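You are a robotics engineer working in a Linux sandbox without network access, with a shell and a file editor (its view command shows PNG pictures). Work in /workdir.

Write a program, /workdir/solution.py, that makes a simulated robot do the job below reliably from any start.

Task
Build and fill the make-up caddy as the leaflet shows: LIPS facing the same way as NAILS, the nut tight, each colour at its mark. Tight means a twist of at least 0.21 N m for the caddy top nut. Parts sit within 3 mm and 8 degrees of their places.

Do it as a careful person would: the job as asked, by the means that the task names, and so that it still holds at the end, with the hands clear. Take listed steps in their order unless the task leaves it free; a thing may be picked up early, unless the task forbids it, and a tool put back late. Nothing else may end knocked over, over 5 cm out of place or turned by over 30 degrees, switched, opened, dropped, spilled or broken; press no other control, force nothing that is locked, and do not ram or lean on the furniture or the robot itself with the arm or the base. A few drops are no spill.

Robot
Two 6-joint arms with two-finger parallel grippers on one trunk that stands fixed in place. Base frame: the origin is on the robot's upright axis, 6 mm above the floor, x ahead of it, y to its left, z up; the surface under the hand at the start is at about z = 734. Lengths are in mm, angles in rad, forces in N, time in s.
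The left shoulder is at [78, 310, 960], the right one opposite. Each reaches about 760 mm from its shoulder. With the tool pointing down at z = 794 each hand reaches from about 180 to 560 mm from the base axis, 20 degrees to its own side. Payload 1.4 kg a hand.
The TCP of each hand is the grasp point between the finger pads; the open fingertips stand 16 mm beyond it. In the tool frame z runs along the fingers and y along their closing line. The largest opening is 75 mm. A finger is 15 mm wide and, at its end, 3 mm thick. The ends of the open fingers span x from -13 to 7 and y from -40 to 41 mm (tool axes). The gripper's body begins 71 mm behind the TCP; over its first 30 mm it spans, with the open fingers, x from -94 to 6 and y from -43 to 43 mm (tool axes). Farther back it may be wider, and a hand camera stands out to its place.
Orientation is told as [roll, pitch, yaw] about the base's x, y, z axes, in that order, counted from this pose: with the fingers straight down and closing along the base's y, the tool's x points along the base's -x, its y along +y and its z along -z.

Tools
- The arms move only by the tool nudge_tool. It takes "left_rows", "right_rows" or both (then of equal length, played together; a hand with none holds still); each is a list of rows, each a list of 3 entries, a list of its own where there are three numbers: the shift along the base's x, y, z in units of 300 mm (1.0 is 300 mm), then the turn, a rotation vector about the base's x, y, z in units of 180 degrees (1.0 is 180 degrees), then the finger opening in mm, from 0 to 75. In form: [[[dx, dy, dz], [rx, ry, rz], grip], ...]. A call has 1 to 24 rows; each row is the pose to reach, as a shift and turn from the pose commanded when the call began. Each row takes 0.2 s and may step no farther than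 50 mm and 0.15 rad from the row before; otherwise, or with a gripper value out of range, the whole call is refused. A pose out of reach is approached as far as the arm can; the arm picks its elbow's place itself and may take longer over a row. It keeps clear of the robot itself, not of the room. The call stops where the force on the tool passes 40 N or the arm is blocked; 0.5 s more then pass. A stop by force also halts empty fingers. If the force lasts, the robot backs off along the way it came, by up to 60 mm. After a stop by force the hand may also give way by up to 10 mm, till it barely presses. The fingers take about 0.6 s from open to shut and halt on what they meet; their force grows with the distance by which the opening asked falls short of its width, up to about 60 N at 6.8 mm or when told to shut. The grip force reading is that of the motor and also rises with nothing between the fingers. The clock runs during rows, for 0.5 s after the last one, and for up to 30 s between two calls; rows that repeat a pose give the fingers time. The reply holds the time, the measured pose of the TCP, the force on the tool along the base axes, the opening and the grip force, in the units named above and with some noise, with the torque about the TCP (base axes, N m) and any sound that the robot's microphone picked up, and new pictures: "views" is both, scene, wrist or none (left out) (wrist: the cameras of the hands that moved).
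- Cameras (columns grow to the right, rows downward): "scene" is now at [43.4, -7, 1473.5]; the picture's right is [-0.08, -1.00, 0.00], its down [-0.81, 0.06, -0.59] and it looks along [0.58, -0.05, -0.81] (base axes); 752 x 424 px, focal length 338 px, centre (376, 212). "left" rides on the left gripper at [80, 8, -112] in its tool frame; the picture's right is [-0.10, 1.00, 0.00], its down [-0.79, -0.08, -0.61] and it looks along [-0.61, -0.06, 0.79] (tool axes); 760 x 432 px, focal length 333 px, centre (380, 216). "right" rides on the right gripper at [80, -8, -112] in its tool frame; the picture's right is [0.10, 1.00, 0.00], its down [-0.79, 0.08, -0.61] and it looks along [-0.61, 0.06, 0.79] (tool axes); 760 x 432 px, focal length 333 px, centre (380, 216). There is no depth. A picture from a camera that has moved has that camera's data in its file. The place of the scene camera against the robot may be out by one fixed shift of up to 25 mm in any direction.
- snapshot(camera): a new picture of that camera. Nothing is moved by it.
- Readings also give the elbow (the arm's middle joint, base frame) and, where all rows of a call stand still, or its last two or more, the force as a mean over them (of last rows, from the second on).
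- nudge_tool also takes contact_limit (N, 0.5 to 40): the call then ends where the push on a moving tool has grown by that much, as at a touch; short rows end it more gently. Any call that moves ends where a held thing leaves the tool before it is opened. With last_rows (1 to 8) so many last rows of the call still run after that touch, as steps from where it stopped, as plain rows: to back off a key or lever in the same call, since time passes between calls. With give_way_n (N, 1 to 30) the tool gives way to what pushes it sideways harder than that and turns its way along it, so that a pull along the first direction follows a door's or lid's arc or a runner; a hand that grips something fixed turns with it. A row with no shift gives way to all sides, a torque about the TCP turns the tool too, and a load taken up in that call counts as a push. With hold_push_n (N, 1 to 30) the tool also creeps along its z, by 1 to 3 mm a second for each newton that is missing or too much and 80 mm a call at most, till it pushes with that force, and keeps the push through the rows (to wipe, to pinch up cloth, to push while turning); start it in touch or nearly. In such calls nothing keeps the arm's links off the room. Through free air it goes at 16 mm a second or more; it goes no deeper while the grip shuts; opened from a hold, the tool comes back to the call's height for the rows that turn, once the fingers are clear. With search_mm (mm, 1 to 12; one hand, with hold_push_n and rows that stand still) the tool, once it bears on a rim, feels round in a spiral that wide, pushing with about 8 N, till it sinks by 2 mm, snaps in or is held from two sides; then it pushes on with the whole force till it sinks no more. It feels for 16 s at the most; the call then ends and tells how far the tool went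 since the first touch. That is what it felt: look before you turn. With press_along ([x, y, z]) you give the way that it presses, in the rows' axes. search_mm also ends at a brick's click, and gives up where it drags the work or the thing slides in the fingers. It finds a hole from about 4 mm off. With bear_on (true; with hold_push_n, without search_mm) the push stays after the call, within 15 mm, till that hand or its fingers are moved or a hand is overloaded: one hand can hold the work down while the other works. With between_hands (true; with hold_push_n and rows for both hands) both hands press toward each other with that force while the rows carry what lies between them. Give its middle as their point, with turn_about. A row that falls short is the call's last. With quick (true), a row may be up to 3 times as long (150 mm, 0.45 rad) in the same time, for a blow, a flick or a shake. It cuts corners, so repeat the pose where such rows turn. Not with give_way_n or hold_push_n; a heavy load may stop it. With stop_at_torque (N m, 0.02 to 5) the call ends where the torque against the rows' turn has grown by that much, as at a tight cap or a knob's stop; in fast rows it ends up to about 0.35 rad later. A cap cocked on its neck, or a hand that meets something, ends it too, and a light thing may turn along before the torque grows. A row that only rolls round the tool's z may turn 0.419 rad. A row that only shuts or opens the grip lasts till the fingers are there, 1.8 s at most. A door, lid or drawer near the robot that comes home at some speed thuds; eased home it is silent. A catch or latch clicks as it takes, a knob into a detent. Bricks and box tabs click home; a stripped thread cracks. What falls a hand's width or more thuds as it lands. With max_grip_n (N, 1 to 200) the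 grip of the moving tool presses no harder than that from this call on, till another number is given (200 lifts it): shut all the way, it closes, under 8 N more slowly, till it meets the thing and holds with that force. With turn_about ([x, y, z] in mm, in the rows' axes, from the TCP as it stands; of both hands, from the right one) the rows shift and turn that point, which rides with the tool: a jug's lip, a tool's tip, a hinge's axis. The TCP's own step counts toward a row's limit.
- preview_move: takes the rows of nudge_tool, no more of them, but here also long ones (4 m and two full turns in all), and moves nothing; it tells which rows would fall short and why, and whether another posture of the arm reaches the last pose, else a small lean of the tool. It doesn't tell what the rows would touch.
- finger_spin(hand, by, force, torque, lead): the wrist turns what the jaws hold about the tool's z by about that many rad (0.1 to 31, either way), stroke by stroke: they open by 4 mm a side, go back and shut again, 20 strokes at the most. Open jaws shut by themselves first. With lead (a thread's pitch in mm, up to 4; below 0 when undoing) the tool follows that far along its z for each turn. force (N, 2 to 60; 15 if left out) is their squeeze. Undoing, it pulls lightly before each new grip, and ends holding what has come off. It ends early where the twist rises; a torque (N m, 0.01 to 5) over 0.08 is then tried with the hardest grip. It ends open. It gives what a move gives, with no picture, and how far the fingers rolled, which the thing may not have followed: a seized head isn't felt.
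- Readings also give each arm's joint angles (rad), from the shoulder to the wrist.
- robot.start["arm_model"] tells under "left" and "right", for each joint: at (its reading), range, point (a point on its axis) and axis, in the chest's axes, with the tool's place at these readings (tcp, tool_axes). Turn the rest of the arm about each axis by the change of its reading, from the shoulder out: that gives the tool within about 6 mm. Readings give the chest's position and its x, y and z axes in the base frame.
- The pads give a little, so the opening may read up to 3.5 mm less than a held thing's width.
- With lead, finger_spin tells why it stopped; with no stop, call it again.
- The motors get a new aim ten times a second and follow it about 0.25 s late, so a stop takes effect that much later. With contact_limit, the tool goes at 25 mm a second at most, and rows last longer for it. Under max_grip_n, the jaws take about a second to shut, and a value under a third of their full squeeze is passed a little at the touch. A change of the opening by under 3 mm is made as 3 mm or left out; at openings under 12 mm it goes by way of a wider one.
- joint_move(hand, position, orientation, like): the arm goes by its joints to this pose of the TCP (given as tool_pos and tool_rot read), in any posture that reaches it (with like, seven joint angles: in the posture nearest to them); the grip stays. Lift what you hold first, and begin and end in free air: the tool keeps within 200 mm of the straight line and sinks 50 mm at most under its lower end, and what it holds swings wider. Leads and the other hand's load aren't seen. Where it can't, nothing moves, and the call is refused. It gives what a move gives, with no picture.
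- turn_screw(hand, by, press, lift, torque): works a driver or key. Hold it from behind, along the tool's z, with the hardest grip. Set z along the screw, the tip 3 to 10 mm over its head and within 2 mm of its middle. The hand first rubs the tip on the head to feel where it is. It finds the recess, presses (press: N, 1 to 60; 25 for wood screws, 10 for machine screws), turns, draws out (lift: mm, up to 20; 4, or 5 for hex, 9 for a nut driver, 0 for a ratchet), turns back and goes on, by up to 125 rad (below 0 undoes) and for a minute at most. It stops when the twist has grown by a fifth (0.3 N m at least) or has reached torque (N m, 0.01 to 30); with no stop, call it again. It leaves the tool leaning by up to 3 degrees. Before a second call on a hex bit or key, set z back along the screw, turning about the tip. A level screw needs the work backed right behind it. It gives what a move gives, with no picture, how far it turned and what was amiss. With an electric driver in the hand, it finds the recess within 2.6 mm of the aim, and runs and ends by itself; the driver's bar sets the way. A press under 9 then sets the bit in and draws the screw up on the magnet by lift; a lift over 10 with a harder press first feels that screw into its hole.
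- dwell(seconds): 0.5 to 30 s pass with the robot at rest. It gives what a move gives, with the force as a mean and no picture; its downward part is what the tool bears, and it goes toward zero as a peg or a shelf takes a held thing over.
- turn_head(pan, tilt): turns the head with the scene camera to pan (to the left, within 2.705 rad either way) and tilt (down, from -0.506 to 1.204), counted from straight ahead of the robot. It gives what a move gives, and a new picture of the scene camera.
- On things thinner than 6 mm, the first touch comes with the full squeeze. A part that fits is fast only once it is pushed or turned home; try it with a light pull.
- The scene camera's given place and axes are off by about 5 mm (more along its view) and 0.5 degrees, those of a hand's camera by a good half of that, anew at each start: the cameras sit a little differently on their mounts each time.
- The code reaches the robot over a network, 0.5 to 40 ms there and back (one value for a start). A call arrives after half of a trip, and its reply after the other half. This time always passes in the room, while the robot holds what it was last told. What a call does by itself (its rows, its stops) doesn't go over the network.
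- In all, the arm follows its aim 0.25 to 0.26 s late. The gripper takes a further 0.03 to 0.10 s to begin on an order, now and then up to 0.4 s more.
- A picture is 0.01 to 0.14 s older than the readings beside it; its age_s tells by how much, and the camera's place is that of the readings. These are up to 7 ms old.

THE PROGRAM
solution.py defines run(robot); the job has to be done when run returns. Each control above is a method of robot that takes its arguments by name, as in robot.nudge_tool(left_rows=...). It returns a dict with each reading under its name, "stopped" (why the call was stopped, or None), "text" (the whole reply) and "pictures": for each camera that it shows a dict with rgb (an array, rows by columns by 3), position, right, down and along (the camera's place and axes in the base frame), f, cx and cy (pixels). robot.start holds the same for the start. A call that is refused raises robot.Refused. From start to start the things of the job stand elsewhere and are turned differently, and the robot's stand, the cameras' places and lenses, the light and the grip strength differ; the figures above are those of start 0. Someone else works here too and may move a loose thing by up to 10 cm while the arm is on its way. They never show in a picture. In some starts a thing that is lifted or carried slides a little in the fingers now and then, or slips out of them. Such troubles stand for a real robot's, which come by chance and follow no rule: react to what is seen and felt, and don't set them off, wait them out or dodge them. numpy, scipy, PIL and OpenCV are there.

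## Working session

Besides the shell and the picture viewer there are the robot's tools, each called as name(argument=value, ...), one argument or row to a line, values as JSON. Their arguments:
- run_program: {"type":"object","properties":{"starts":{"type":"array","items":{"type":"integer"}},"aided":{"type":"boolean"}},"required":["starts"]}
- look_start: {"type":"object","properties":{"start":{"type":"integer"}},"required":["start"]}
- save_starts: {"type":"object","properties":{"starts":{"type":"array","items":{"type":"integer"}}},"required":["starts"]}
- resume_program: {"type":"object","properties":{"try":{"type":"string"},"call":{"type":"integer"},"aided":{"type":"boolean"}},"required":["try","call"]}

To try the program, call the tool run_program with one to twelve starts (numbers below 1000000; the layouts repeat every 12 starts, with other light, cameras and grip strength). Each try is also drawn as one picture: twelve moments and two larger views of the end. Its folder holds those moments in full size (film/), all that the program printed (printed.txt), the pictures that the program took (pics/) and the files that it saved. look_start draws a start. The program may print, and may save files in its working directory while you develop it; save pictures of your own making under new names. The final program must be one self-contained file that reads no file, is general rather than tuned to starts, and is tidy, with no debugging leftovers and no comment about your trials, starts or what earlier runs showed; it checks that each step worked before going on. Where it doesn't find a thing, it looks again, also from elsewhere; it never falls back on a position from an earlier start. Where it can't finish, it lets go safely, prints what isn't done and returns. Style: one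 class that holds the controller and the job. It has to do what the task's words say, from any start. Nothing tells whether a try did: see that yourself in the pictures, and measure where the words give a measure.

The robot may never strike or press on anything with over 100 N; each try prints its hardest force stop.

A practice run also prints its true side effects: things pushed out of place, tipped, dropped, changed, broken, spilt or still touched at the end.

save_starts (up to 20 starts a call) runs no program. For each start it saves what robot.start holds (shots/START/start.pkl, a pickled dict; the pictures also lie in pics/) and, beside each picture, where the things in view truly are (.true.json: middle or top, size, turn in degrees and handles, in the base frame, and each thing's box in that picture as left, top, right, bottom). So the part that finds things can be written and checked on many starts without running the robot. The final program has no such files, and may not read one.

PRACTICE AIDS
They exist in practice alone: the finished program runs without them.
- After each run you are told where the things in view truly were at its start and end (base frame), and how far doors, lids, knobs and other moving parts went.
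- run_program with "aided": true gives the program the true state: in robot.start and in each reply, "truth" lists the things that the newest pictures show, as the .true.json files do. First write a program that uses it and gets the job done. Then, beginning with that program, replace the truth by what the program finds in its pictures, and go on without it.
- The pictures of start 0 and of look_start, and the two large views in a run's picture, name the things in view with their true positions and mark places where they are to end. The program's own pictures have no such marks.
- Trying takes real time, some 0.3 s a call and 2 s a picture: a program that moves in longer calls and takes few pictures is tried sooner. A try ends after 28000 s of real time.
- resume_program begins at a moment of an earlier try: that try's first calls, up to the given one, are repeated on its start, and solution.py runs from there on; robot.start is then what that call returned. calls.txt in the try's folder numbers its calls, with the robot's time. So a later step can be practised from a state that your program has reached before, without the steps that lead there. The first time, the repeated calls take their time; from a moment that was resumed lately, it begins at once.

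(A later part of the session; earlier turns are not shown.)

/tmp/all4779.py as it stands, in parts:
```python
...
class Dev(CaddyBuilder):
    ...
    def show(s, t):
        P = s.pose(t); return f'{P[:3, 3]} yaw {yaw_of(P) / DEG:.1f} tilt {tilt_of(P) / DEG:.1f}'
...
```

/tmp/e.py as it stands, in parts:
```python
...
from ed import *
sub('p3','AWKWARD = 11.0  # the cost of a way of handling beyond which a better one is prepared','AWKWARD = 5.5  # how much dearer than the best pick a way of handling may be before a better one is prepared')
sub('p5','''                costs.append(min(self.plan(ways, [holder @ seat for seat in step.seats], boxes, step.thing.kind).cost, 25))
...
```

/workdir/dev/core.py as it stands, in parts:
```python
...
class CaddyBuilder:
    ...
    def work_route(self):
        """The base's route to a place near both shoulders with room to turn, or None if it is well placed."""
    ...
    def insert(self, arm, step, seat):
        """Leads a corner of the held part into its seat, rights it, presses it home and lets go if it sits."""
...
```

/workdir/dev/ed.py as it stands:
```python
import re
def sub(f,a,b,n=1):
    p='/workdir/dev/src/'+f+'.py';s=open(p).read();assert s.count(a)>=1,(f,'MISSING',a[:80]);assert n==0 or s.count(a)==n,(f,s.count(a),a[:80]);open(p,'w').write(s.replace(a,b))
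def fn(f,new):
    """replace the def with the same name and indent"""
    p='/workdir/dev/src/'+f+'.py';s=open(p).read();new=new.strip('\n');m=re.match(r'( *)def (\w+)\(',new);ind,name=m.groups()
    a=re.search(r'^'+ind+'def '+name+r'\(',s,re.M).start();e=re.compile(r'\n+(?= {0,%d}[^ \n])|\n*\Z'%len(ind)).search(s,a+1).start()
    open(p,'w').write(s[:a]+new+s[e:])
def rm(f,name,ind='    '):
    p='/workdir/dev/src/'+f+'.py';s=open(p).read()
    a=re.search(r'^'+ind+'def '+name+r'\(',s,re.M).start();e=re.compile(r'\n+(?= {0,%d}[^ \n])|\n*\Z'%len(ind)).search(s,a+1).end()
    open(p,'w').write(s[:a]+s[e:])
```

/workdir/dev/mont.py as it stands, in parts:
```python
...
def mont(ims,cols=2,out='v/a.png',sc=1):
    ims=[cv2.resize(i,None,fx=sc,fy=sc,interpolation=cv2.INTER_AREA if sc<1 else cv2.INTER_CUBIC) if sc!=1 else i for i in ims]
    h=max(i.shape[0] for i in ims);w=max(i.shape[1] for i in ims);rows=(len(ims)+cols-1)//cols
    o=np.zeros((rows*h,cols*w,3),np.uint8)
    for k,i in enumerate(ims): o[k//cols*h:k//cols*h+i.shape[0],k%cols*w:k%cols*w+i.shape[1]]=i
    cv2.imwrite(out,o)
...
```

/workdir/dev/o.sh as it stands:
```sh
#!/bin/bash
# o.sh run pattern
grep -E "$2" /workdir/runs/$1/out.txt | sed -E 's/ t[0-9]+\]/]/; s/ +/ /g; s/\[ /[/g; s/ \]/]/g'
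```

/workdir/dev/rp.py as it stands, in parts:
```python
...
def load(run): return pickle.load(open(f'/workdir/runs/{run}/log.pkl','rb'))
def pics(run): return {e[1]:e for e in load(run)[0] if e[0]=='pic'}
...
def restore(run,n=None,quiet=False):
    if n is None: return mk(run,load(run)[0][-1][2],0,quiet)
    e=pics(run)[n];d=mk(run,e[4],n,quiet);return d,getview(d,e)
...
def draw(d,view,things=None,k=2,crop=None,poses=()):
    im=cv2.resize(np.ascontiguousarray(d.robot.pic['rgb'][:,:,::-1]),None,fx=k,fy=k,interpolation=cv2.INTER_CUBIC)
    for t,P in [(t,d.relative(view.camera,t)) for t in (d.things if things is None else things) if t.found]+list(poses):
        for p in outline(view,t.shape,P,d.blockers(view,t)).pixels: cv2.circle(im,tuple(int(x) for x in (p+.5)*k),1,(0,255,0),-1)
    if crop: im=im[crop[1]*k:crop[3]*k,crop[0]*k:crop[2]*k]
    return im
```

```bash
cd /workdir && cat dev/src/p3.py; sed -i "s/sub('p3','AWKWARD/sub('p4','AWKWARD/" /tmp/e.py && python3 /tmp/e.py; dev/o.sh 019_start36 'SETBACK|!!|TAKE|TURN|SURV' | head; cat runs/019_start36/printed.txt
```

```text
# ---------------------------------------------------------------- pictures
# Here all poses are in the camera's frame. A blocker is a (pose, shape) that may hide something.

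DIRECTIONS = 8
DEPTH_CELL = 3
GOOD_FIT, SURE_FIT = 0.52, 0.68


def make_view(picture):
    rgb = np.asarray(picture["rgb"], np.float32)[..., :3]
    soft = cv2.GaussianBlur(rgb, (0, 0), 1.0)
    some = soft[::4, ::4].reshape(-1, 3) + 1
    pale = some[(some.min(1) > 0.72 * some.max(1)) & (some.max(1) > 90) & (some.max(1) < 250)]
    pale = pale[np.argsort(-pale[:, 1])[:len(pale) // 3]]
    white = np.median(pale, axis=0) if len(pale) > 100 else np.full(3, 200, np.float32)
    covered = np.ones(rgb.shape[:2], np.uint8)
    covered[3:-3, 3:-3] = 0
    return Record(f=float(picture["f"]), centre=np.array([picture["cx"], picture["cy"]], np.float32) - 0.5,
                  rgb=cv2.GaussianBlur(rgb, (0, 0), 0.6), soft=soft, white=white, covered=covered,
                  distances=None, colours={})


def project(view, points):
    return points[..., :2] / np.maximum(points[..., 2:], 1) * view.f + view.centre


def project_along(view, points, along):
    z = np.maximum(points[..., 2:], 1)
    return (along[..., :2] - points[..., :2] / z * along[..., 2:]) * (view.f / z)


def pixel_index(view, pixels):
    rows, columns = view.covered.shape
    return (np.clip(pixels[..., 1] + 0.5, 0, rows - 1).astype(int),
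            np.clip(pixels[..., 0] + 0.5, 0, columns - 1).astype(int))


def pixel_rays(view, rows, columns):
    return np.c_[(np.c_[columns.ravel(), rows.ravel()] - view.centre) / view.f, np.ones(rows.size)]


def cover_hand(view, tool, gap):
    """Marks the pixels that a hand's fingers and their rail fill."""
    half = max(48, gap / 2 + 27)
    parts = [list(product((7, -60), (half, -half), (-52, -100)))]
    for sign, levels in product((1, -1), ((15.5, -12), (-12, -56))):
        parts.append([(x, sign * (gap / 2 + y), z) for z in levels
                      for x, y in ((7, 0), (7, finger_section(z)[1]), (max(finger_section(z)[0], -70), 0))])
    mask = np.zeros_like(view.covered)
    for part in parts:
        points = apply(tool, np.array(part, float))
        if points[:, Z].min() > 20:
            cv2.fillConvexPoly(mask, cv2.convexHull(project(view, points).round().astype(np.int32)), 1)
    view.covered |= cv2.dilate(mask, np.ones((7, 7), np.uint8))


def cover_balls(view, pose, balls):
    for centre, radius in zip(apply(pose, balls[:, :3]), balls[:, 3]):
        if centre[Z] > 2 * radius:
            across = np.linalg.svd(centre[None])[2][1:]
            cv2.fillConvexPoly(view.covered, project(view, centre + ring(radius) @ across).astype(np.int32), 1)


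def colour_map(view, colour):
    """How well each pixel matches a colour, from 0 to 1. Glare gives one half."""
    if colour == "lipstick" and colour not in view.colours:
        view.colours[colour] = np.maximum.reduce([colour_map(view, each) for each in LIPSTICK_TINTS])
    if colour not in view.colours:
        hue, tolerance, pale, deep, dark, bright = COLOURS[colour]
        typical = cv2.cvtColor(np.float32([[[hue, max(pale + deep, 0) / 2, 1]]]), cv2.COLOR_HSV2RGB)
        rgb, burnt = view.soft / view.white, view.soft > 240
        unburnt = np.clip(typical * np.maximum.reduce(cv2.split(rgb / typical))[..., None], rgb, 1.4 * rgb)
        match = 0.5 * (np.minimum.reduce(cv2.split(view.soft / np.minimum(view.white + 5, 228))) > 1)
        for h, s, v in (cv2.split(cv2.cvtColor(image, cv2.COLOR_RGB2HSV))
                        for image in (rgb, np.where(burnt, unburnt, rgb))):
            inside = np.minimum.reduce([(tolerance - np.abs(wrap(h - hue, 360))) / 6, (s - pale) / 0.08,
                                        (deep - s) / 0.1, (v - dark) / 0.05, (bright - v) / 0.1])
            match = np.clip(inside + 0.5, match, 1)
        view.colours[colour] = match
    return view.colours[colour]


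def edge_distances(view):
    """For each direction, every pixel's distance to the nearest edge that runs that way."""
    if view.distances is None:
        slopes = [cv2.Sobel(view.soft, cv2.CV_32F, *order) for order in ((1, 0), (0, 1))]
        channel = (slopes[0] ** 2 + slopes[1] ** 2).argmax(2)[..., None]
        dx, dy = (np.take_along_axis(slope, channel, 2)[..., 0] for slope in slopes)
        edges = cv2.Canny(dx.astype(np.int16), dy.astype(np.int16), 20, 40, L2gradient=True) > 0
        direction = np.arctan2(dx, -dy) * DIRECTIONS / math.pi
        view.distances = np.array([
            cv2.distanceTransform((~edges | (np.abs(wrap(direction - k, DIRECTIONS)) > 1)).astype(np.uint8),
                                  cv2.DIST_L2, 3) for k in range(DIRECTIONS)])
    return view.distances


def first_hit(blockers, rays):
    """The multiple of each ray at which it first meets a blocker."""
    nearest, directions = np.full(len(rays), np.inf), unit(rays)
    for pose, shape in blockers:
        eye = inverse(pose)[:3, 3]
        for body in shape.bodies:
            centre = apply(pose, body.centre)
            near = np.flatnonzero(centre @ centre - (directions @ centre) ** 2 < body.radius ** 2)
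            if len(near):
                rate = rays[near] @ (pose[:3, :3] @ body.normals.T) + 1e-12
                crossing = (body.offsets - body.normals @ eye) / rate
                enter, leave = np.where(rate < 0, crossing, 0).max(1), np.where(rate > 0, crossing, np.inf).min(1)
                nearest[near] = np.minimum(nearest[near], np.where(enter < leave, enter, np.inf))
    return nearest


def depth_map(view, blockers):
    """How far each pixel sees before it meets a blocker or the hand."""
    height, width = view.covered.shape
    rows, columns = np.mgrid[1:height + 1:DEPTH_CELL, 1:width + 1:DEPTH_CELL]
    depth = first_hit(blockers, pixel_rays(view, rows, columns)).reshape(rows.shape)
    depth = depth.repeat(DEPTH_CELL, 0).repeat(DEPTH_CELL, 1)[:height, :width]
    return np.where(view.covered, -np.inf, depth)


def rate_poses(view, shape, colour, poses, scale, depth):
    """How well many poses agree with the edges (to within scale pixels) and the colour."""
    edges, skin, rates = shape.coarse, shape.skin.astype(np.float32), []
    corners = edges.points + edges.bevel * unit(edges.first + edges.second)
    for batch in np.array_split(poses.astype(np.float32), 1 + len(poses) // 300):
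        axes, places = batch[:, :3, :3].transpose(0, 2, 1), batch[:, None, :3, 3]
        eyes = -(axes * places).sum(2)
        first, second = (eyes @ n.T > (edges.points * n).sum(1) for n in (edges.first, edges.second))
        points = corners @ axes + places
        along = project_along(view, points, edges.along @ axes)
        weight = ((first ^ second) | (first & edges.sharp)) * edges.weight * np.hypot(along[..., 0], along[..., 1])
        direction = np.rint(np.arctan2(along[..., 1], along[..., 0]) * (DIRECTIONS / math.pi)).astype(int)
        index = pixel_index(view, project(view, points))
        match = 1 / (1 + (edge_distances(view)[(direction % DIRECTIONS,) + index] / scale) ** 2)
        rate = (weight * np.where(points[..., Z] < depth[index] + 3, match, 0.35)).sum(1) / (weight.sum(1) + 1e-6)
        if colour:
            points = skin[:, :3] @ axes + places
            index = pixel_index(view, project(view, points))
            weight = np.maximum(eyes @ skin[:, 3:].T - (skin[:, :3] * skin[:, 3:]).sum(1), 0)
            match = np.where(points[..., Z] < depth[index] + 3, colour_map(view, colour)[index], 0.5)
            rate += 0.5 * (weight * match).sum(1) / (weight.sum(1) + 1e-6)
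        rates.append(rate)
    return np.concatenate(rates)


def pixel_slopes(view, pose, points, normals):
    """How far points of a shape move along normals of the picture for a twist of the shape."""
    seen = apply(pose, points)
    z = np.maximum(seen[:, 2:], 20)
    slope = view.f * np.c_[normals / z, -(normals * seen[:, :2]).sum(1, keepdims=True) / z ** 2] @ pose[:3, :3]
    return np.c_[slope, np.cross(points, slope)]


def outline(view, shape, pose, blockers=()):
    """The edge points of a shape that the camera sees, and what share of all of them these are."""
    edges = shape.fine
    sight = unit(inverse(pose)[:3, 3] - edges.points)
    first, second = (sight * edges.first).sum(1), (sight * edges.second).sum(1)
    rim = first * second < 0
    outward, across = unit(edges.first + edges.second), unit(np.cross(sight, edges.along))
    across *= np.sign((across * outward).sum(1, keepdims=True))
    points = edges.points + edges.bevel * np.where(rim[:, None], across, outward)
    keep = rim | ((np.minimum(first, second) > 0.12) & edges.sharp)
    weight = (edges.weight * np.where(rim | (edges.bevel[:, 0] == 0), 1, 0.1))[keep]
    points = points[keep]
    seen = apply(pose, points)
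    pixels, along = project(view, seen), project_along(view, seen, edges.along[keep] @ pose[:3, :3].T)
    keep = (seen[:, Z] > 20) & (view.covered[pixel_index(view, pixels)] == 0)
    keep[keep] = first_hit(blockers, seen[keep]) > 0.99
    length = norm(along[keep], axis=1)
    return Record(points=points[keep], pixels=pixels[keep], normals=unit(along[keep])[:, ::-1] * [1, -1],
                  weight=weight[keep] * np.minimum(length / 4, 1), length=weight[keep] @ length,
                  share=weight[keep].sum() / (weight.sum() + 1e-6))


def edge_peaks(view, line, reach):
    """The offsets and strengths of the three strongest edges across each point of an outline."""
    steps = np.arange(-reach - 1, reach + 1.01, 0.5)
    profile = 0
    for aside in (-1.5, 0, 1.5):
        start = line.pixels + aside * line.normals[:, ::-1] * [1, -1]
        at = (start[:, None] + steps[:, None] * line.normals[:, None]).astype(np.float32)
        profile = profile + cv2.remap(view.rgb, at, None, cv2.INTER_CUBIC, borderMode=cv2.BORDER_REPLICATE) / 3
    slope = norm(profile[:, 2:] - profile[:, :-2], axis=2)
    before, here, after = slope[:, :-2], slope[:, 1:-1], slope[:, 2:]
    strength = np.where((here >= before) & (here > after) & (here > 6), here, 0)
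    offset = steps[2:-2] + np.clip(0.25 * (before - after) / np.minimum(before - 2 * here + after, -1e-6), -1, 1)
    best = np.argsort(-strength, axis=1)[:, :3]
    return np.take_along_axis(offset, best, 1), np.minimum(np.take_along_axis(strength, best, 1) / 20, 1)


def visible_skin(view, shape, pose, blockers):
    """The pixels of a shape's painted faces, with weights."""
    points = apply(pose, shape.skin[:, :3])
    index = pixel_index(view, project(view, points))
    facing = -(unit(points) * (shape.skin[:, 3:] @ pose[:3, :3].T)).sum(1)
    return index, np.maximum(facing - 0.1, 0) * (view.covered[index] == 0) * (first_hit(blockers, points) > 0.99)


def refine(view, shape, colour, expected, prior, pose, blockers):
    """Draws a shape from pose onto the nearest edges. Gives None if too little of it shows."""
    stiffness = np.linalg.inv(prior)
    for scales in ((2.5, 2.0, 1.5), (1.2, 1.0, 0.8), (0.6, 0.6, 0.6)):
        line = outline(view, shape, pose, blockers)
        if line.length < 30:
            return None
        offsets, strengths = edge_peaks(view, line, round(2 * scales[0] + 1))
        for scale in scales:
            moved = ((project(view, apply(pose, line.points)) - line.pixels) * line.normals).sum(1)
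            pull = strengths / (1 + ((offsets - moved[:, None]) / scale) ** 2) ** 2
            pick = np.arange(len(pull)), pull.argmax(1)
            miss, weight = offsets[pick] - moved, line.weight * pull[pick] / 0.35 ** 2
            slopes = pixel_slopes(view, pose, line.points, line.normals)
            information = slopes.T @ (slopes * weight[:, None])
            force = slopes.T @ (weight * miss) - stiffness @ to_twist(inverse(expected) @ pose)
            pose = pose @ from_twist(np.linalg.solve(information + stiffness, force))
    twist = to_twist(inverse(expected) @ pose)
    edges = line.weight @ (np.minimum(2 * strengths[pick], 1) / (1 + (miss / 0.9) ** 4)) / line.weight.sum()
    paint = 1.0
    if colour:
        index, weight = visible_skin(view, shape, pose, blockers)
        paint = (weight @ colour_map(view, colour)[index] + 0.3) / (weight.sum() + 0.5)
    surprise = math.sqrt(twist @ stiffness @ twist)
    return Record(pose=pose, twist=twist, information=information, edges=edges, paint=paint, share=line.share,
                  length=line.length, surprise=surprise,
                  quality=edges - max(0.0, 0.55 - paint) - 0.004 * surprise ** 2)


def fit_shape(view, shape, colour, expected, prior, blockers, depth=None):
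    """The best fit near the expected pose; a wide prior is first searched with a swarm of poses."""
    line = outline(view, shape, expected, blockers)
    if line.length < 30:
        return None
    slopes = pixel_slopes(view, expected, line.points, line.normals)
    metric, stiffness = slopes.T @ slopes / len(slopes), np.linalg.inv(prior)
    scale = math.sqrt(np.trace(metric @ prior))
    starts = [np.zeros(6)]
    if scale > 1.5:
        random = np.random.default_rng(0)
        depth = depth_map(view, blockers) if depth is None else depth
        swarm = random.standard_normal((int(min(120 * scale, 3000)), 6)) @ np.linalg.cholesky(prior).T * 1.3
        scale = min(max(scale / 3, 2.0), 12.0)
        while True:
            rates = rate_poses(view, shape, colour, expected @ from_twist(swarm), scale, depth)
            swarm = swarm[np.argsort(0.003 * ((swarm @ stiffness) * swarm).sum(1) - rates)]
            if scale < 1.2:
                break
            jitter = np.linalg.cholesky(np.linalg.inv(3 * stiffness + 3 * metric / scale ** 2))
            swarm = np.vstack([swarm[:25], swarm[:25].repeat(14, 0) + random.standard_normal((350, 6)) @ jitter.T])
            scale *= 0.75
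        while len(swarm) and len(starts) < 3:
            starts.append(swarm[0])
            apart = swarm - swarm[0]
            swarm = swarm[((apart @ metric) * apart).sum(1) > 2.5 ** 2]
    fits = [refine(view, shape, colour, expected, prior, expected @ from_twist(start), blockers) for start in starts]
    return max(filter(None, fits), key=lambda fit: fit.quality, default=None)


def spot_match(view, shape, pose, blockers):
    """How well the colours at a shape's marks correlate with the true ones; 0 if too few show."""
    points = apply(pose, np.array([at for _, at in shape.spots]))
    index = pixel_index(view, project(view, points))
    shown = (view.covered[index] == 0) & (first_hit(blockers, points) > 0.99) & (unit(points) @ pose[:3, Z] < -0.3)
    if shown.sum() <= len(shown) / 2:
        return 0.0
    true = cv2.cvtColor(np.float32([[MARK_TINTS[colour] for colour, _ in shape.spots]]), cv2.COLOR_HSV2RGB)[0]
    a, b = (unit((rgb[shown] - rgb[shown].mean(0)).ravel()) for rgb in (true, view.rgb[index] / view.white))
    return float(a @ b)

Stopped: a place is out of reach. Not done: all steps.
The hands could not be cleared: a place is out of reach.
```

```bash
cd /workdir && dev/o.sh 019_start37 'SETBACK|!!|TAKE|TOOK|TURN|SURV|hunt (base|tray)|glide' | head -40; cat runs/019_start37/printed.txt; ls runs/019_start37 runs/019_start37/film; cat dev/ov.py dev/mont.py
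```

```text
[4] hunt base True 0.98 [514.9 -241.8 738.7] yaw -78.8 tilt 0.0
[4] hunt tray True 0.96 [572.4 42.5 738.7] yaw 79.9 tilt 0.3
[4] hunt tray True 0.87 [440.2 -514.1 738.3] yaw 72.2 tilt 0.1
[56] SURVEYED
[56] TAKE base right [494.5 -249.1 744.5] yaw -79.3 tilt 0.1 tilt 20 [3.8 -0. 73.6]
[61] glide [-0.2 -0.3 3.2] [0. -0.2 -0.3]
[64] glide [-1.4 1.3 1.7] [-0.1 -0. 0.3]
[66] TOOK True 11.7 [0.1 0.7 1.5 1. 1.2 -1.7]
[80] glide [-1.8 0.2 -1.1] [-0.3 0.5 0.3]
[82] TAKE base right [340.5 -192.5 745.5] yaw -77.4 tilt 0.8 tilt 20 [3.8 -0. 73.6]
[85] hunt base False 0.43 
[85] TOOK False 39.9 [0.3 0.1 2. 1. 1.2 -1.5]
[88] hunt base False 0.82 
[88] hunt base False -0.32 
[90] hunt base False 0.0 
[92] hunt base False -0.03 
[94] hunt base False 0.35 
[96] hunt base False 0.04 
[98] hunt base False 0.13 
[100] hunt base False 0.15 
[102] hunt base False -0.84 
[104] hunt base False -0.09 
[106] hunt base False -0.62 
[108] hunt base False -0.02 
Stopped: the base was not found again. Not done: divider, divider, divider, divider, green varnish, blue varnish, yellow varnish, teal varnish, tier, nut, brown lipstick, purple lipstick, red lipstick, orange lipstick, pink lipstick, beige lipstick.
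runs/019_start37:
calls.txt
film
film.png
log.pkl
out.txt
pics
printed.txt
solution.py

runs/019_start37/film:
00_0s.png
01_5s.png
02_25s.png
03_40s.png
04_51s.png
05_70s.png
06_88s.png
07_108s.png
08_123s.png
09_141s.png
10_172s.png
11_183s.png
"""ov.py RUN cols scale n1 n2 ... : overlays of fits (green good, red bad); n may be n:x0,y0,x1,y1"""
import sys,glob,pickle,cv2,numpy as np;sys.path.insert(0,'dev')
from mont import mont,picfile
import os
if os.path.exists("v/a.png"): os.remove("v/a.png")
ims=[];C={}
for a in sys.argv[4:]:
    r=sys.argv[1]
    if '/' in a: r,a=a.split('/')
    run=glob.glob(f'runs/{r}' if '_' in r else f'runs/{r}_*')[0]
    if run not in C: C={run:pickle.load(open(run+'/log.pkl','rb'))[0]}
    n,*crop=a.split(':');n=int(n);im=cv2.imread(picfile(run,n));k=2;im=cv2.resize(im,None,fx=k,fy=k,interpolation=cv2.INTER_CUBIC)
    for e in C[run]:
        if e[0]=='fit' and e[1]==n:
            for p in e[4]: cv2.circle(im,tuple(int(x) for x in (p+.5)*k),1,(0,255,0) if e[3] and e[3]>.5 else (255,0,255),-1)
    if crop: x0,y0,x1,y1=[int(x)*k for x in crop[0].split(',')];im=im[y0:y1,x0:x1].copy()
    cv2.putText(im,f'{run[5:]} {n}',(5,30),0,1,(0,0,255),2);ims.append(im)
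mont(ims,int(sys.argv[2]),'v/a.png',float(sys.argv[3])/2)
import sys,cv2,numpy as np
def mont(ims,cols=2,out='v/a.png',sc=1):
    ims=[cv2.resize(i,None,fx=sc,fy=sc,interpolation=cv2.INTER_AREA if sc<1 else cv2.INTER_CUBIC) if sc!=1 else i for i in ims]
    h=max(i.shape[0] for i in ims);w=max(i.shape[1] for i in ims);rows=(len(ims)+cols-1)//cols
    o=np.zeros((rows*h,cols*w,3),np.uint8)
    for k,i in enumerate(ims): o[k//cols*h:k//cols*h+i.shape[0],k%cols*w:k%cols*w+i.shape[1]]=i
    cv2.imwrite(out,o)
if __name__=='__main__':
    mont([cv2.imread(f) for f in sys.argv[4:]],int(sys.argv[2]),sys.argv[1],float(sys.argv[3]))
def picfile(run,n):
    import glob,os
    calls=[int(l.split()[0]) for l in open(run+'/calls.txt') if 'snapshot' in l or 'turn_head' in l]
    fs=sorted((int(os.path.basename(f).split('_')[0]),f) for f in glob.glob(run+'/pics/*.png'))
    return fs[len(fs)-len(calls)+calls.index(n)][1]
```

```bash
cd /workdir && grep -n -A40 "TOOK True" runs/019_start37/out.txt | head -60; python3 dev/ov.py 019_start37 2 1 60 82 85 88; grep -n "" runs/019_start37/calls.txt | sed -n 56,90p | cut -c1-120
```

```text
157:[66 t104] TOOK True 11.7 [ 0.1  0.7  1.5  1.   1.2 -1.7]
158-[80 t123]   glide [-1.8  0.2 -1.1] [-0.3  0.5  0.3]
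159-[82 t126]   . r base             q0.40 e0.87 p0.97 sh0.88 s10.8 d14.6 r3.9 BAD
160-[82 t126]   . r base             q0.73 e0.87 p0.97 sh0.88 s5.8 d14.6 r4.0 
161-[82 t126] TAKE base right [ 340.5 -192.5  745.5] yaw -77.4 tilt 0.8 tilt 20 [ 3.8 -0.  73.6]
162-[85 t131]   . r base             q0.27 e0.35 p0.95 sh0.69 s4.5 d11.9 r0.8 BAD
163-[85 t131]   . r tier             q0.81 e0.81 p0.94 sh0.67 s1.3 d1.0 r0.1 
164-[85 t131]   . r divider          q0.70 e0.74 p0.98 sh1.00 s3.4 d1.7 r0.4 
165-[85 t131]   . r divider          q0.79 e0.81 p0.98 sh1.00 s1.8 d0.6 r0.3 
166-[85 t131]   . r divider          q0.87 e0.87 p0.98 sh1.00 s0.8 d0.2 r0.1 
167-[85 t131]   . r divider          q0.78 e0.78 p0.98 sh1.00 s0.9 d0.2 r0.1 
168-[85 t131]   . r nut              q0.94 e0.94 p0.98 sh1.00 s1.3 d0.4 r0.7 
169-[85 t131]   . r base             q0.19 e0.34 p0.95 sh0.69 s6.0 d11.5 r0.4 BAD
170-[85 t131] hunt base False 0.43 
171-[85 t131] TOOK False 39.9 [ 0.3  0.1  2.   1.   1.2 -1.5]
172-[88 t137]   . r yellow varnish   q0.89 e0.89 p0.75 sh1.00 s1.4 d4.9 r0.5 
173-[88 t137]   . r orange lipstick  q0.81 e0.82 p0.72 sh1.00 s2.1 d0.6 r0.5 
174-[88 t137]   . r brown lipstick   q0.68 e0.71 p0.92 sh0.59 s2.5 d0.8 r0.4 
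175-[88 t137]   . r green varnish    q0.69 e0.69 p0.95 sh0.33 s1.2 d0.4 r0.1 
176-[88 t137]   . r beige lipstick   q0.83 e0.84 p0.86 sh0.26 s1.3 d0.4 r0.1 
177-[88 t137]   . r nut              q0.78 e0.79 p0.91 sh1.00 s1.7 d1.3 r0.2 
178-[88 t137] hunt base False 0.82 
179-[88 t137]   . r base             q-0.32 e0.70 p0.99 sh0.95 s16.0 d7.8 r2.3 BAD
180-[88 t137] hunt base False -0.32 
181-[90 t141]   . r nut              q0.84 e0.84 p0.94 sh1.00 s0.5 d1.3 r0.1 
182-[90 t141]   . r base             q0.00 e0.80 p0.97 sh0.93 s14.1 d9.5 r2.5 BAD
183-[90 t141] hunt base False 0.0 
184-[92 t145]   . r tier             q0.86 e0.87 p0.94 sh0.87 s1.4 d3.0 r0.2 
185-[92 t145]   . r divider          q0.81 e0.84 p0.99 sh0.98 s2.9 d0.8 r0.3 
186-[92 t145]   . r divider          q0.83 e0.85 p0.99 sh0.81 s2.0 d0.5 r0.1 
187-[92 t145]   . r pink lipstick    q0.75 e0.79 p0.93 sh1.00 s2.9 d1.7 r0.2 
188-[92 t145]   . r divider          q0.89 e0.90 p0.99 sh0.72 s1.8 d0.3 r0.1 
189-[92 t145]   . r red lipstick     q0.60 e0.60 p0.85 sh1.00 s0.4 d0.1 r0.0 
190-[92 t145]   . r divider          q0.70 e0.70 p0.99 sh0.67 s0.9 d0.1 r0.1 
191-[92 t145]   . r brown lipstick   q0.59 e0.59 p0.96 sh1.00 s1.2 d0.3 r0.1 
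192-[92 t145]   . r purple lipstick  q0.79 e0.82 p0.96 sh0.86 s2.6 d0.6 r0.0 
193-[92 t145]   . r beige lipstick   q0.90 e0.91 p0.76 sh0.90 s1.2 d0.2 r0.1 
194-[92 t145]   . r orange lipstick  q0.68 e0.68 p0.72 sh0.62 s1.4 d0.2 r0.0 
195-[92 t145]   . r nut              q0.85 e0.85 p0.84 sh1.00 s0.5 d0.1 r0.4 
196-[92 t145]   . r teal varnish     q0.60 e0.60 p0.96 sh0.37 s0.7 d0.2 r0.0 
197-[92 t145]   . r blue varnish     q0.93 e0.93 p0.93 sh0.25 s0.1 d0.0 r0.0 
56:56 83.3 s snapshot
57:57 87.8 s nudge_tool
58:58 89.2 s nudge_tool
59:59 92.3 s nudge_tool
60:60 92.3 s snapshot
61:61 94.3 s nudge_tool
62:62 98.2 s nudge_tool
63:63 98.2 s snapshot
64:64 102.6 s nudge_tool
65:65 102.6 s snapshot
66:66 104.0 s nudge_tool
67:67 105.2 s nudge_tool
68:68 106.7 s nudge_tool
69:69 108.0 s nudge_tool
70:70 109.1 s nudge_tool
71:71 110.3 s nudge_tool
72:72 111.4 s nudge_tool
73:73 112.5 s nudge_tool
74:74 113.6 s nudge_tool
75:75 114.7 s nudge_tool
76:76 115.8 s nudge_tool
77:77 116.6 s nudge_tool
78:78 118.4 s nudge_tool
79:79 119.7 s nudge_tool
80:80 122.8 s nudge_tool
81:81 125.8 s nudge_tool
82:82 125.8 s snapshot
83:83 127.7 s nudge_tool
84:84 130.6 s nudge_tool
85:85 130.6 s snapshot
86:86 133.5 s nudge_tool
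87:87 136.6 s nudge_tool
88:88 136.6 s snapshot
89:89 140.8 s nudge_tool
90:90 140.8 s snapshot
```

View /workdir/runs/019_start37/film.png

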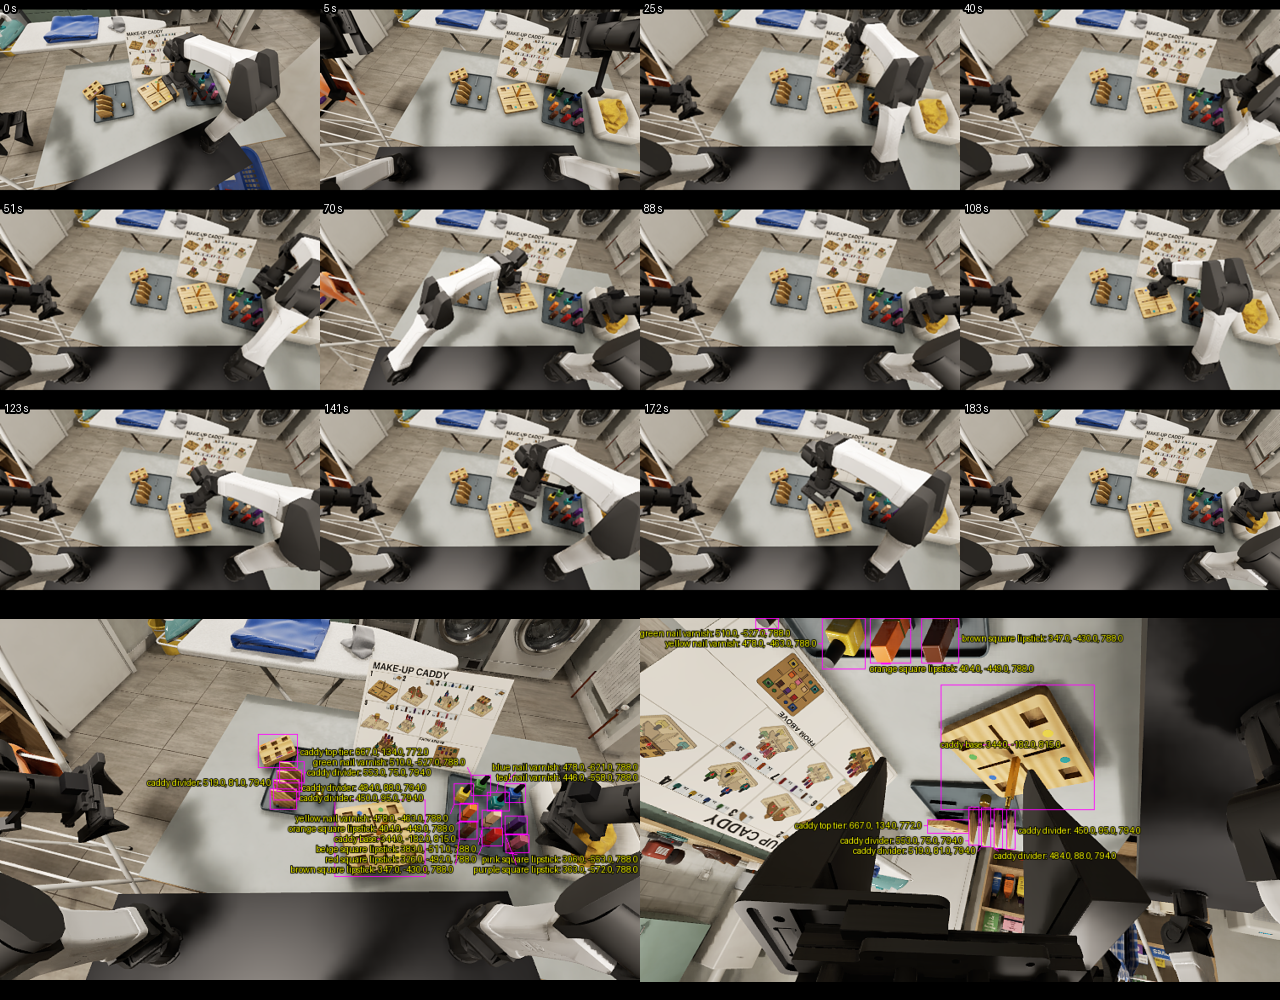

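View /workdir/v/a.png

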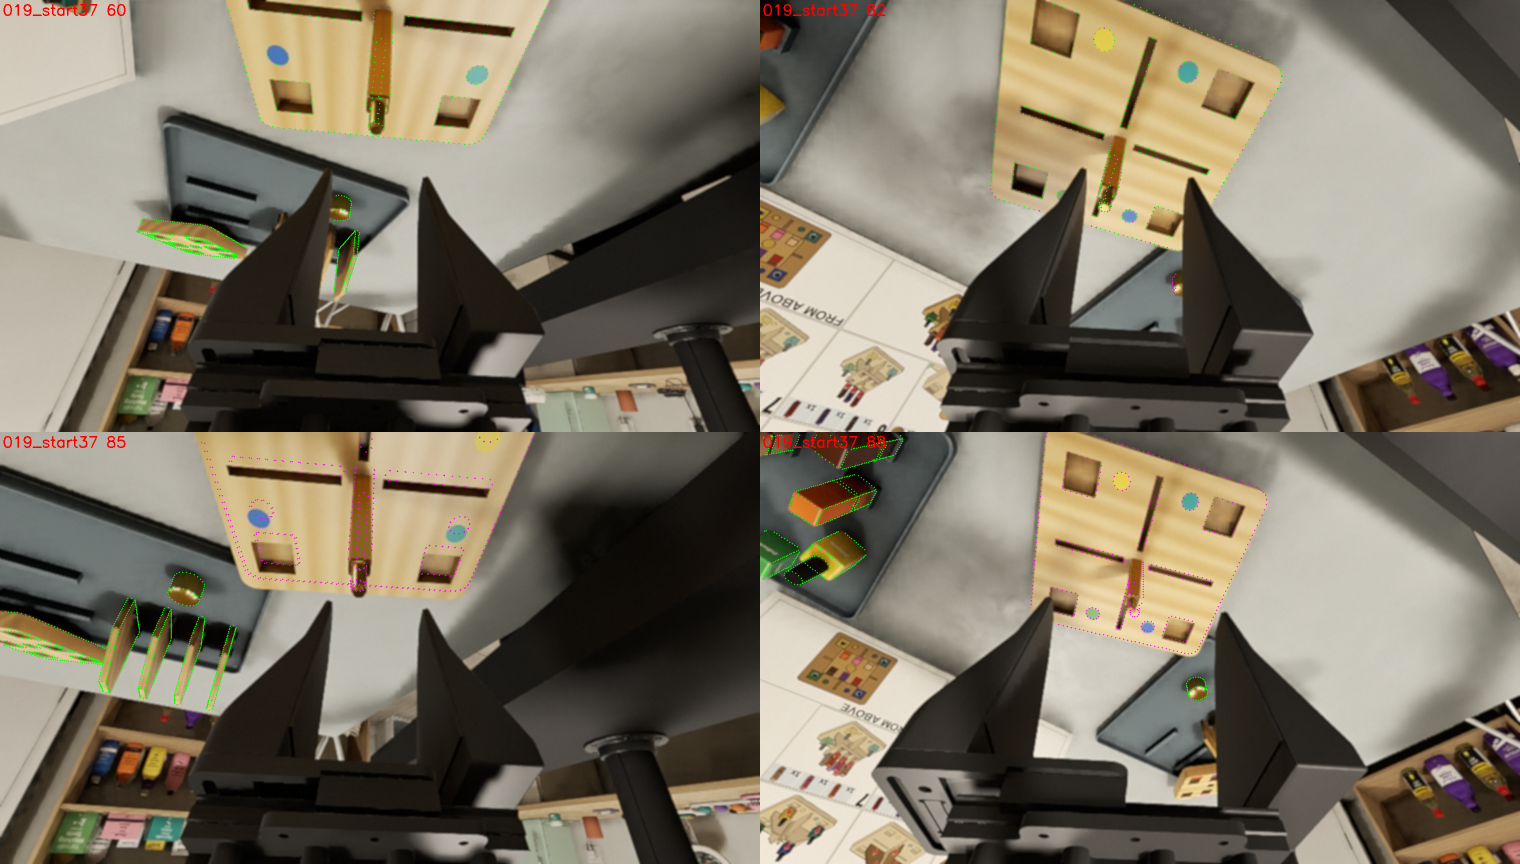

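```bash
cd /workdir/dev && cat > /tmp/t.py <<'E'
import sys; sys.path.insert(0,'/workdir/dev')
from rp import *
ims=[]
P=pics('019_start37');print([(n,e[2]) for n,e in P.items()])
for n in (4,56,60,88):
    d,v=restore('019_start37',n,True)
    if n==4: d2,_=restore('019_start37',sorted(P)[1],True); d=d2; v.camera=d.scene; d.robot.pic=restore('019_start37',4,True)[0].robot.pic
    print(n,[d.show(t) for t in d.trays+[d.base]])
    ims.append(draw(d,v,d.trays+[d.base]))
mont(ims,2,'/workdir/v/a.png',.5)
d,v=restore('019_start37',60,True)
r=d.work_route();print(r)
ev,log=load('019_start37')
for n,name,k,r in log[64:81]: print(n,name,r.get('right_tool_pos'),r.get('right_tool_rot'),r.get('right_contact_force'))
E
python3 /tmp/t.py
```

```text
[(4, 'scene'), (8, 'right'), (10, 'right'), (12, 'right'), (14, 'right'), (16, 'right'), (18, 'right'), (21, 'right'), (23, 'right'), (25, 'right'), (27, 'right'), (29, 'right'), (31, 'right'), (33, 'right'), (35, 'right'), (39, 'left'), (41, 'left'), (43, 'left'), (45, 'left'), (47, 'left'), (49, 'left'), (52, 'left'), (54, 'left'), (56, 'left'), (60, 'right'), (63, 'right'), (65, 'right'), (82, 'right'), (85, 'right'), (88, 'right'), (90, 'right'), (92, 'right'), (94, 'right'), (96, 'right'), (98, 'right'), (100, 'right'), (102, 'right'), (104, 'right'), (106, 'right'), (108, 'right')]
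4 ['[572.5  42.7 738.7] yaw 79.9 tilt 0.3', '[ 440.2 -514.1  738.3] yaw 72.2 tilt 0.1', '[ 515.2 -241.6  738.7] yaw -78.8 tilt 0.0']
56 ['[554.9  34.8 744.7] yaw 79.3 tilt 0.3', '[ 418.5 -525.6  744.9] yaw 71.8 tilt 0.0', '[ 494.9 -249.4  744.5] yaw -79.4 tilt 0.1']
60 ['[554.2  35.1 745. ] yaw 79.4 tilt 0.0', '[ 418.5 -525.6  745. ] yaw 71.8 tilt 0.0', '[ 494.5 -249.1  744.5] yaw -79.3 tilt 0.1']
88 ['[554.2  35.1 745. ] yaw 79.4 tilt 0.0', '[ 418.5 -525.6  745. ] yaw 71.8 tilt 0.0', '[ 340.6 -192.8  745.2] yaw -77.4 tilt 0.8']
[[ 477.  -242.2]
 [ 459.6 -235.3]
 [ 442.1 -228.4]
 [ 424.7 -221.5]
 [ 407.2 -214.6]
 [ 389.8 -207.6]
 [ 372.3 -200.7]
 [ 354.9 -193.8]
 [ 337.4 -186.9]
 [ 320.  -180. ]]
65 snapshot None None None
66 nudge_tool [490.0, -252.2, 819.7] [-0.026, -0.373, 1.737] [-0.5, -0.1, 1.5]
67 nudge_tool [486.1, -250.3, 823.9] [-0.077, -0.368, 1.749] [8.6, -1.4, 1.1]
68 nudge_tool [470.0, -241.2, 827.2] [-0.129, -0.323, 1.798] [9.8, -2.7, 2.2]
69 nudge_tool [453.0, -229.9, 828.5] [-0.148, -0.312, 1.801] [8.1, -2.2, 2.6]
70 nudge_tool [428.5, -218.6, 826.4] [-0.119, -0.318, 1.771] [9.4, -2.3, 3.0]
71 nudge_tool [416.0, -210.4, 827.9] [-0.14, -0.312, 1.779] [8.7, -1.6, 3.7]
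72 nudge_tool [403.6, -202.7, 829.7] [-0.159, -0.309, 1.789] [8.1, -3.0, 2.3]
73 nudge_tool [387.8, -193.5, 830.7] [-0.171, -0.316, 1.803] [8.7, -2.1, 3.3]
74 nudge_tool [372.2, -185.8, 831.2] [-0.175, -0.325, 1.806] [7.7, -1.0, 2.1]
75 nudge_tool [355.9, -178.8, 832.2] [-0.187, -0.328, 1.806] [8.2, -2.0, 5.9]
76 nudge_tool [333.0, -173.8, 830.2] [-0.166, -0.338, 1.78] [6.3, -0.6, 2.4]
77 nudge_tool [329.1, -172.7, 829.6] [-0.152, -0.349, 1.782] [5.5, -0.2, 3.0]
78 nudge_tool [332.0, -173.0, 830.2] [-0.162, -0.347, 1.784] [0.9, -0.3, 0.4]
79 nudge_tool [332.0, -173.1, 830.2] [-0.162, -0.347, 1.784] [0.5, -0.8, -0.6]
80 nudge_tool [331.2, -174.3, 903.0] [-0.155, -0.344, 1.782] [-0.7, -0.1, -0.7]
81 nudge_tool [291.9, -187.5, 933.4] [0.04, -0.03, 0.41] [-1.6, -2.6, -1.1]
```

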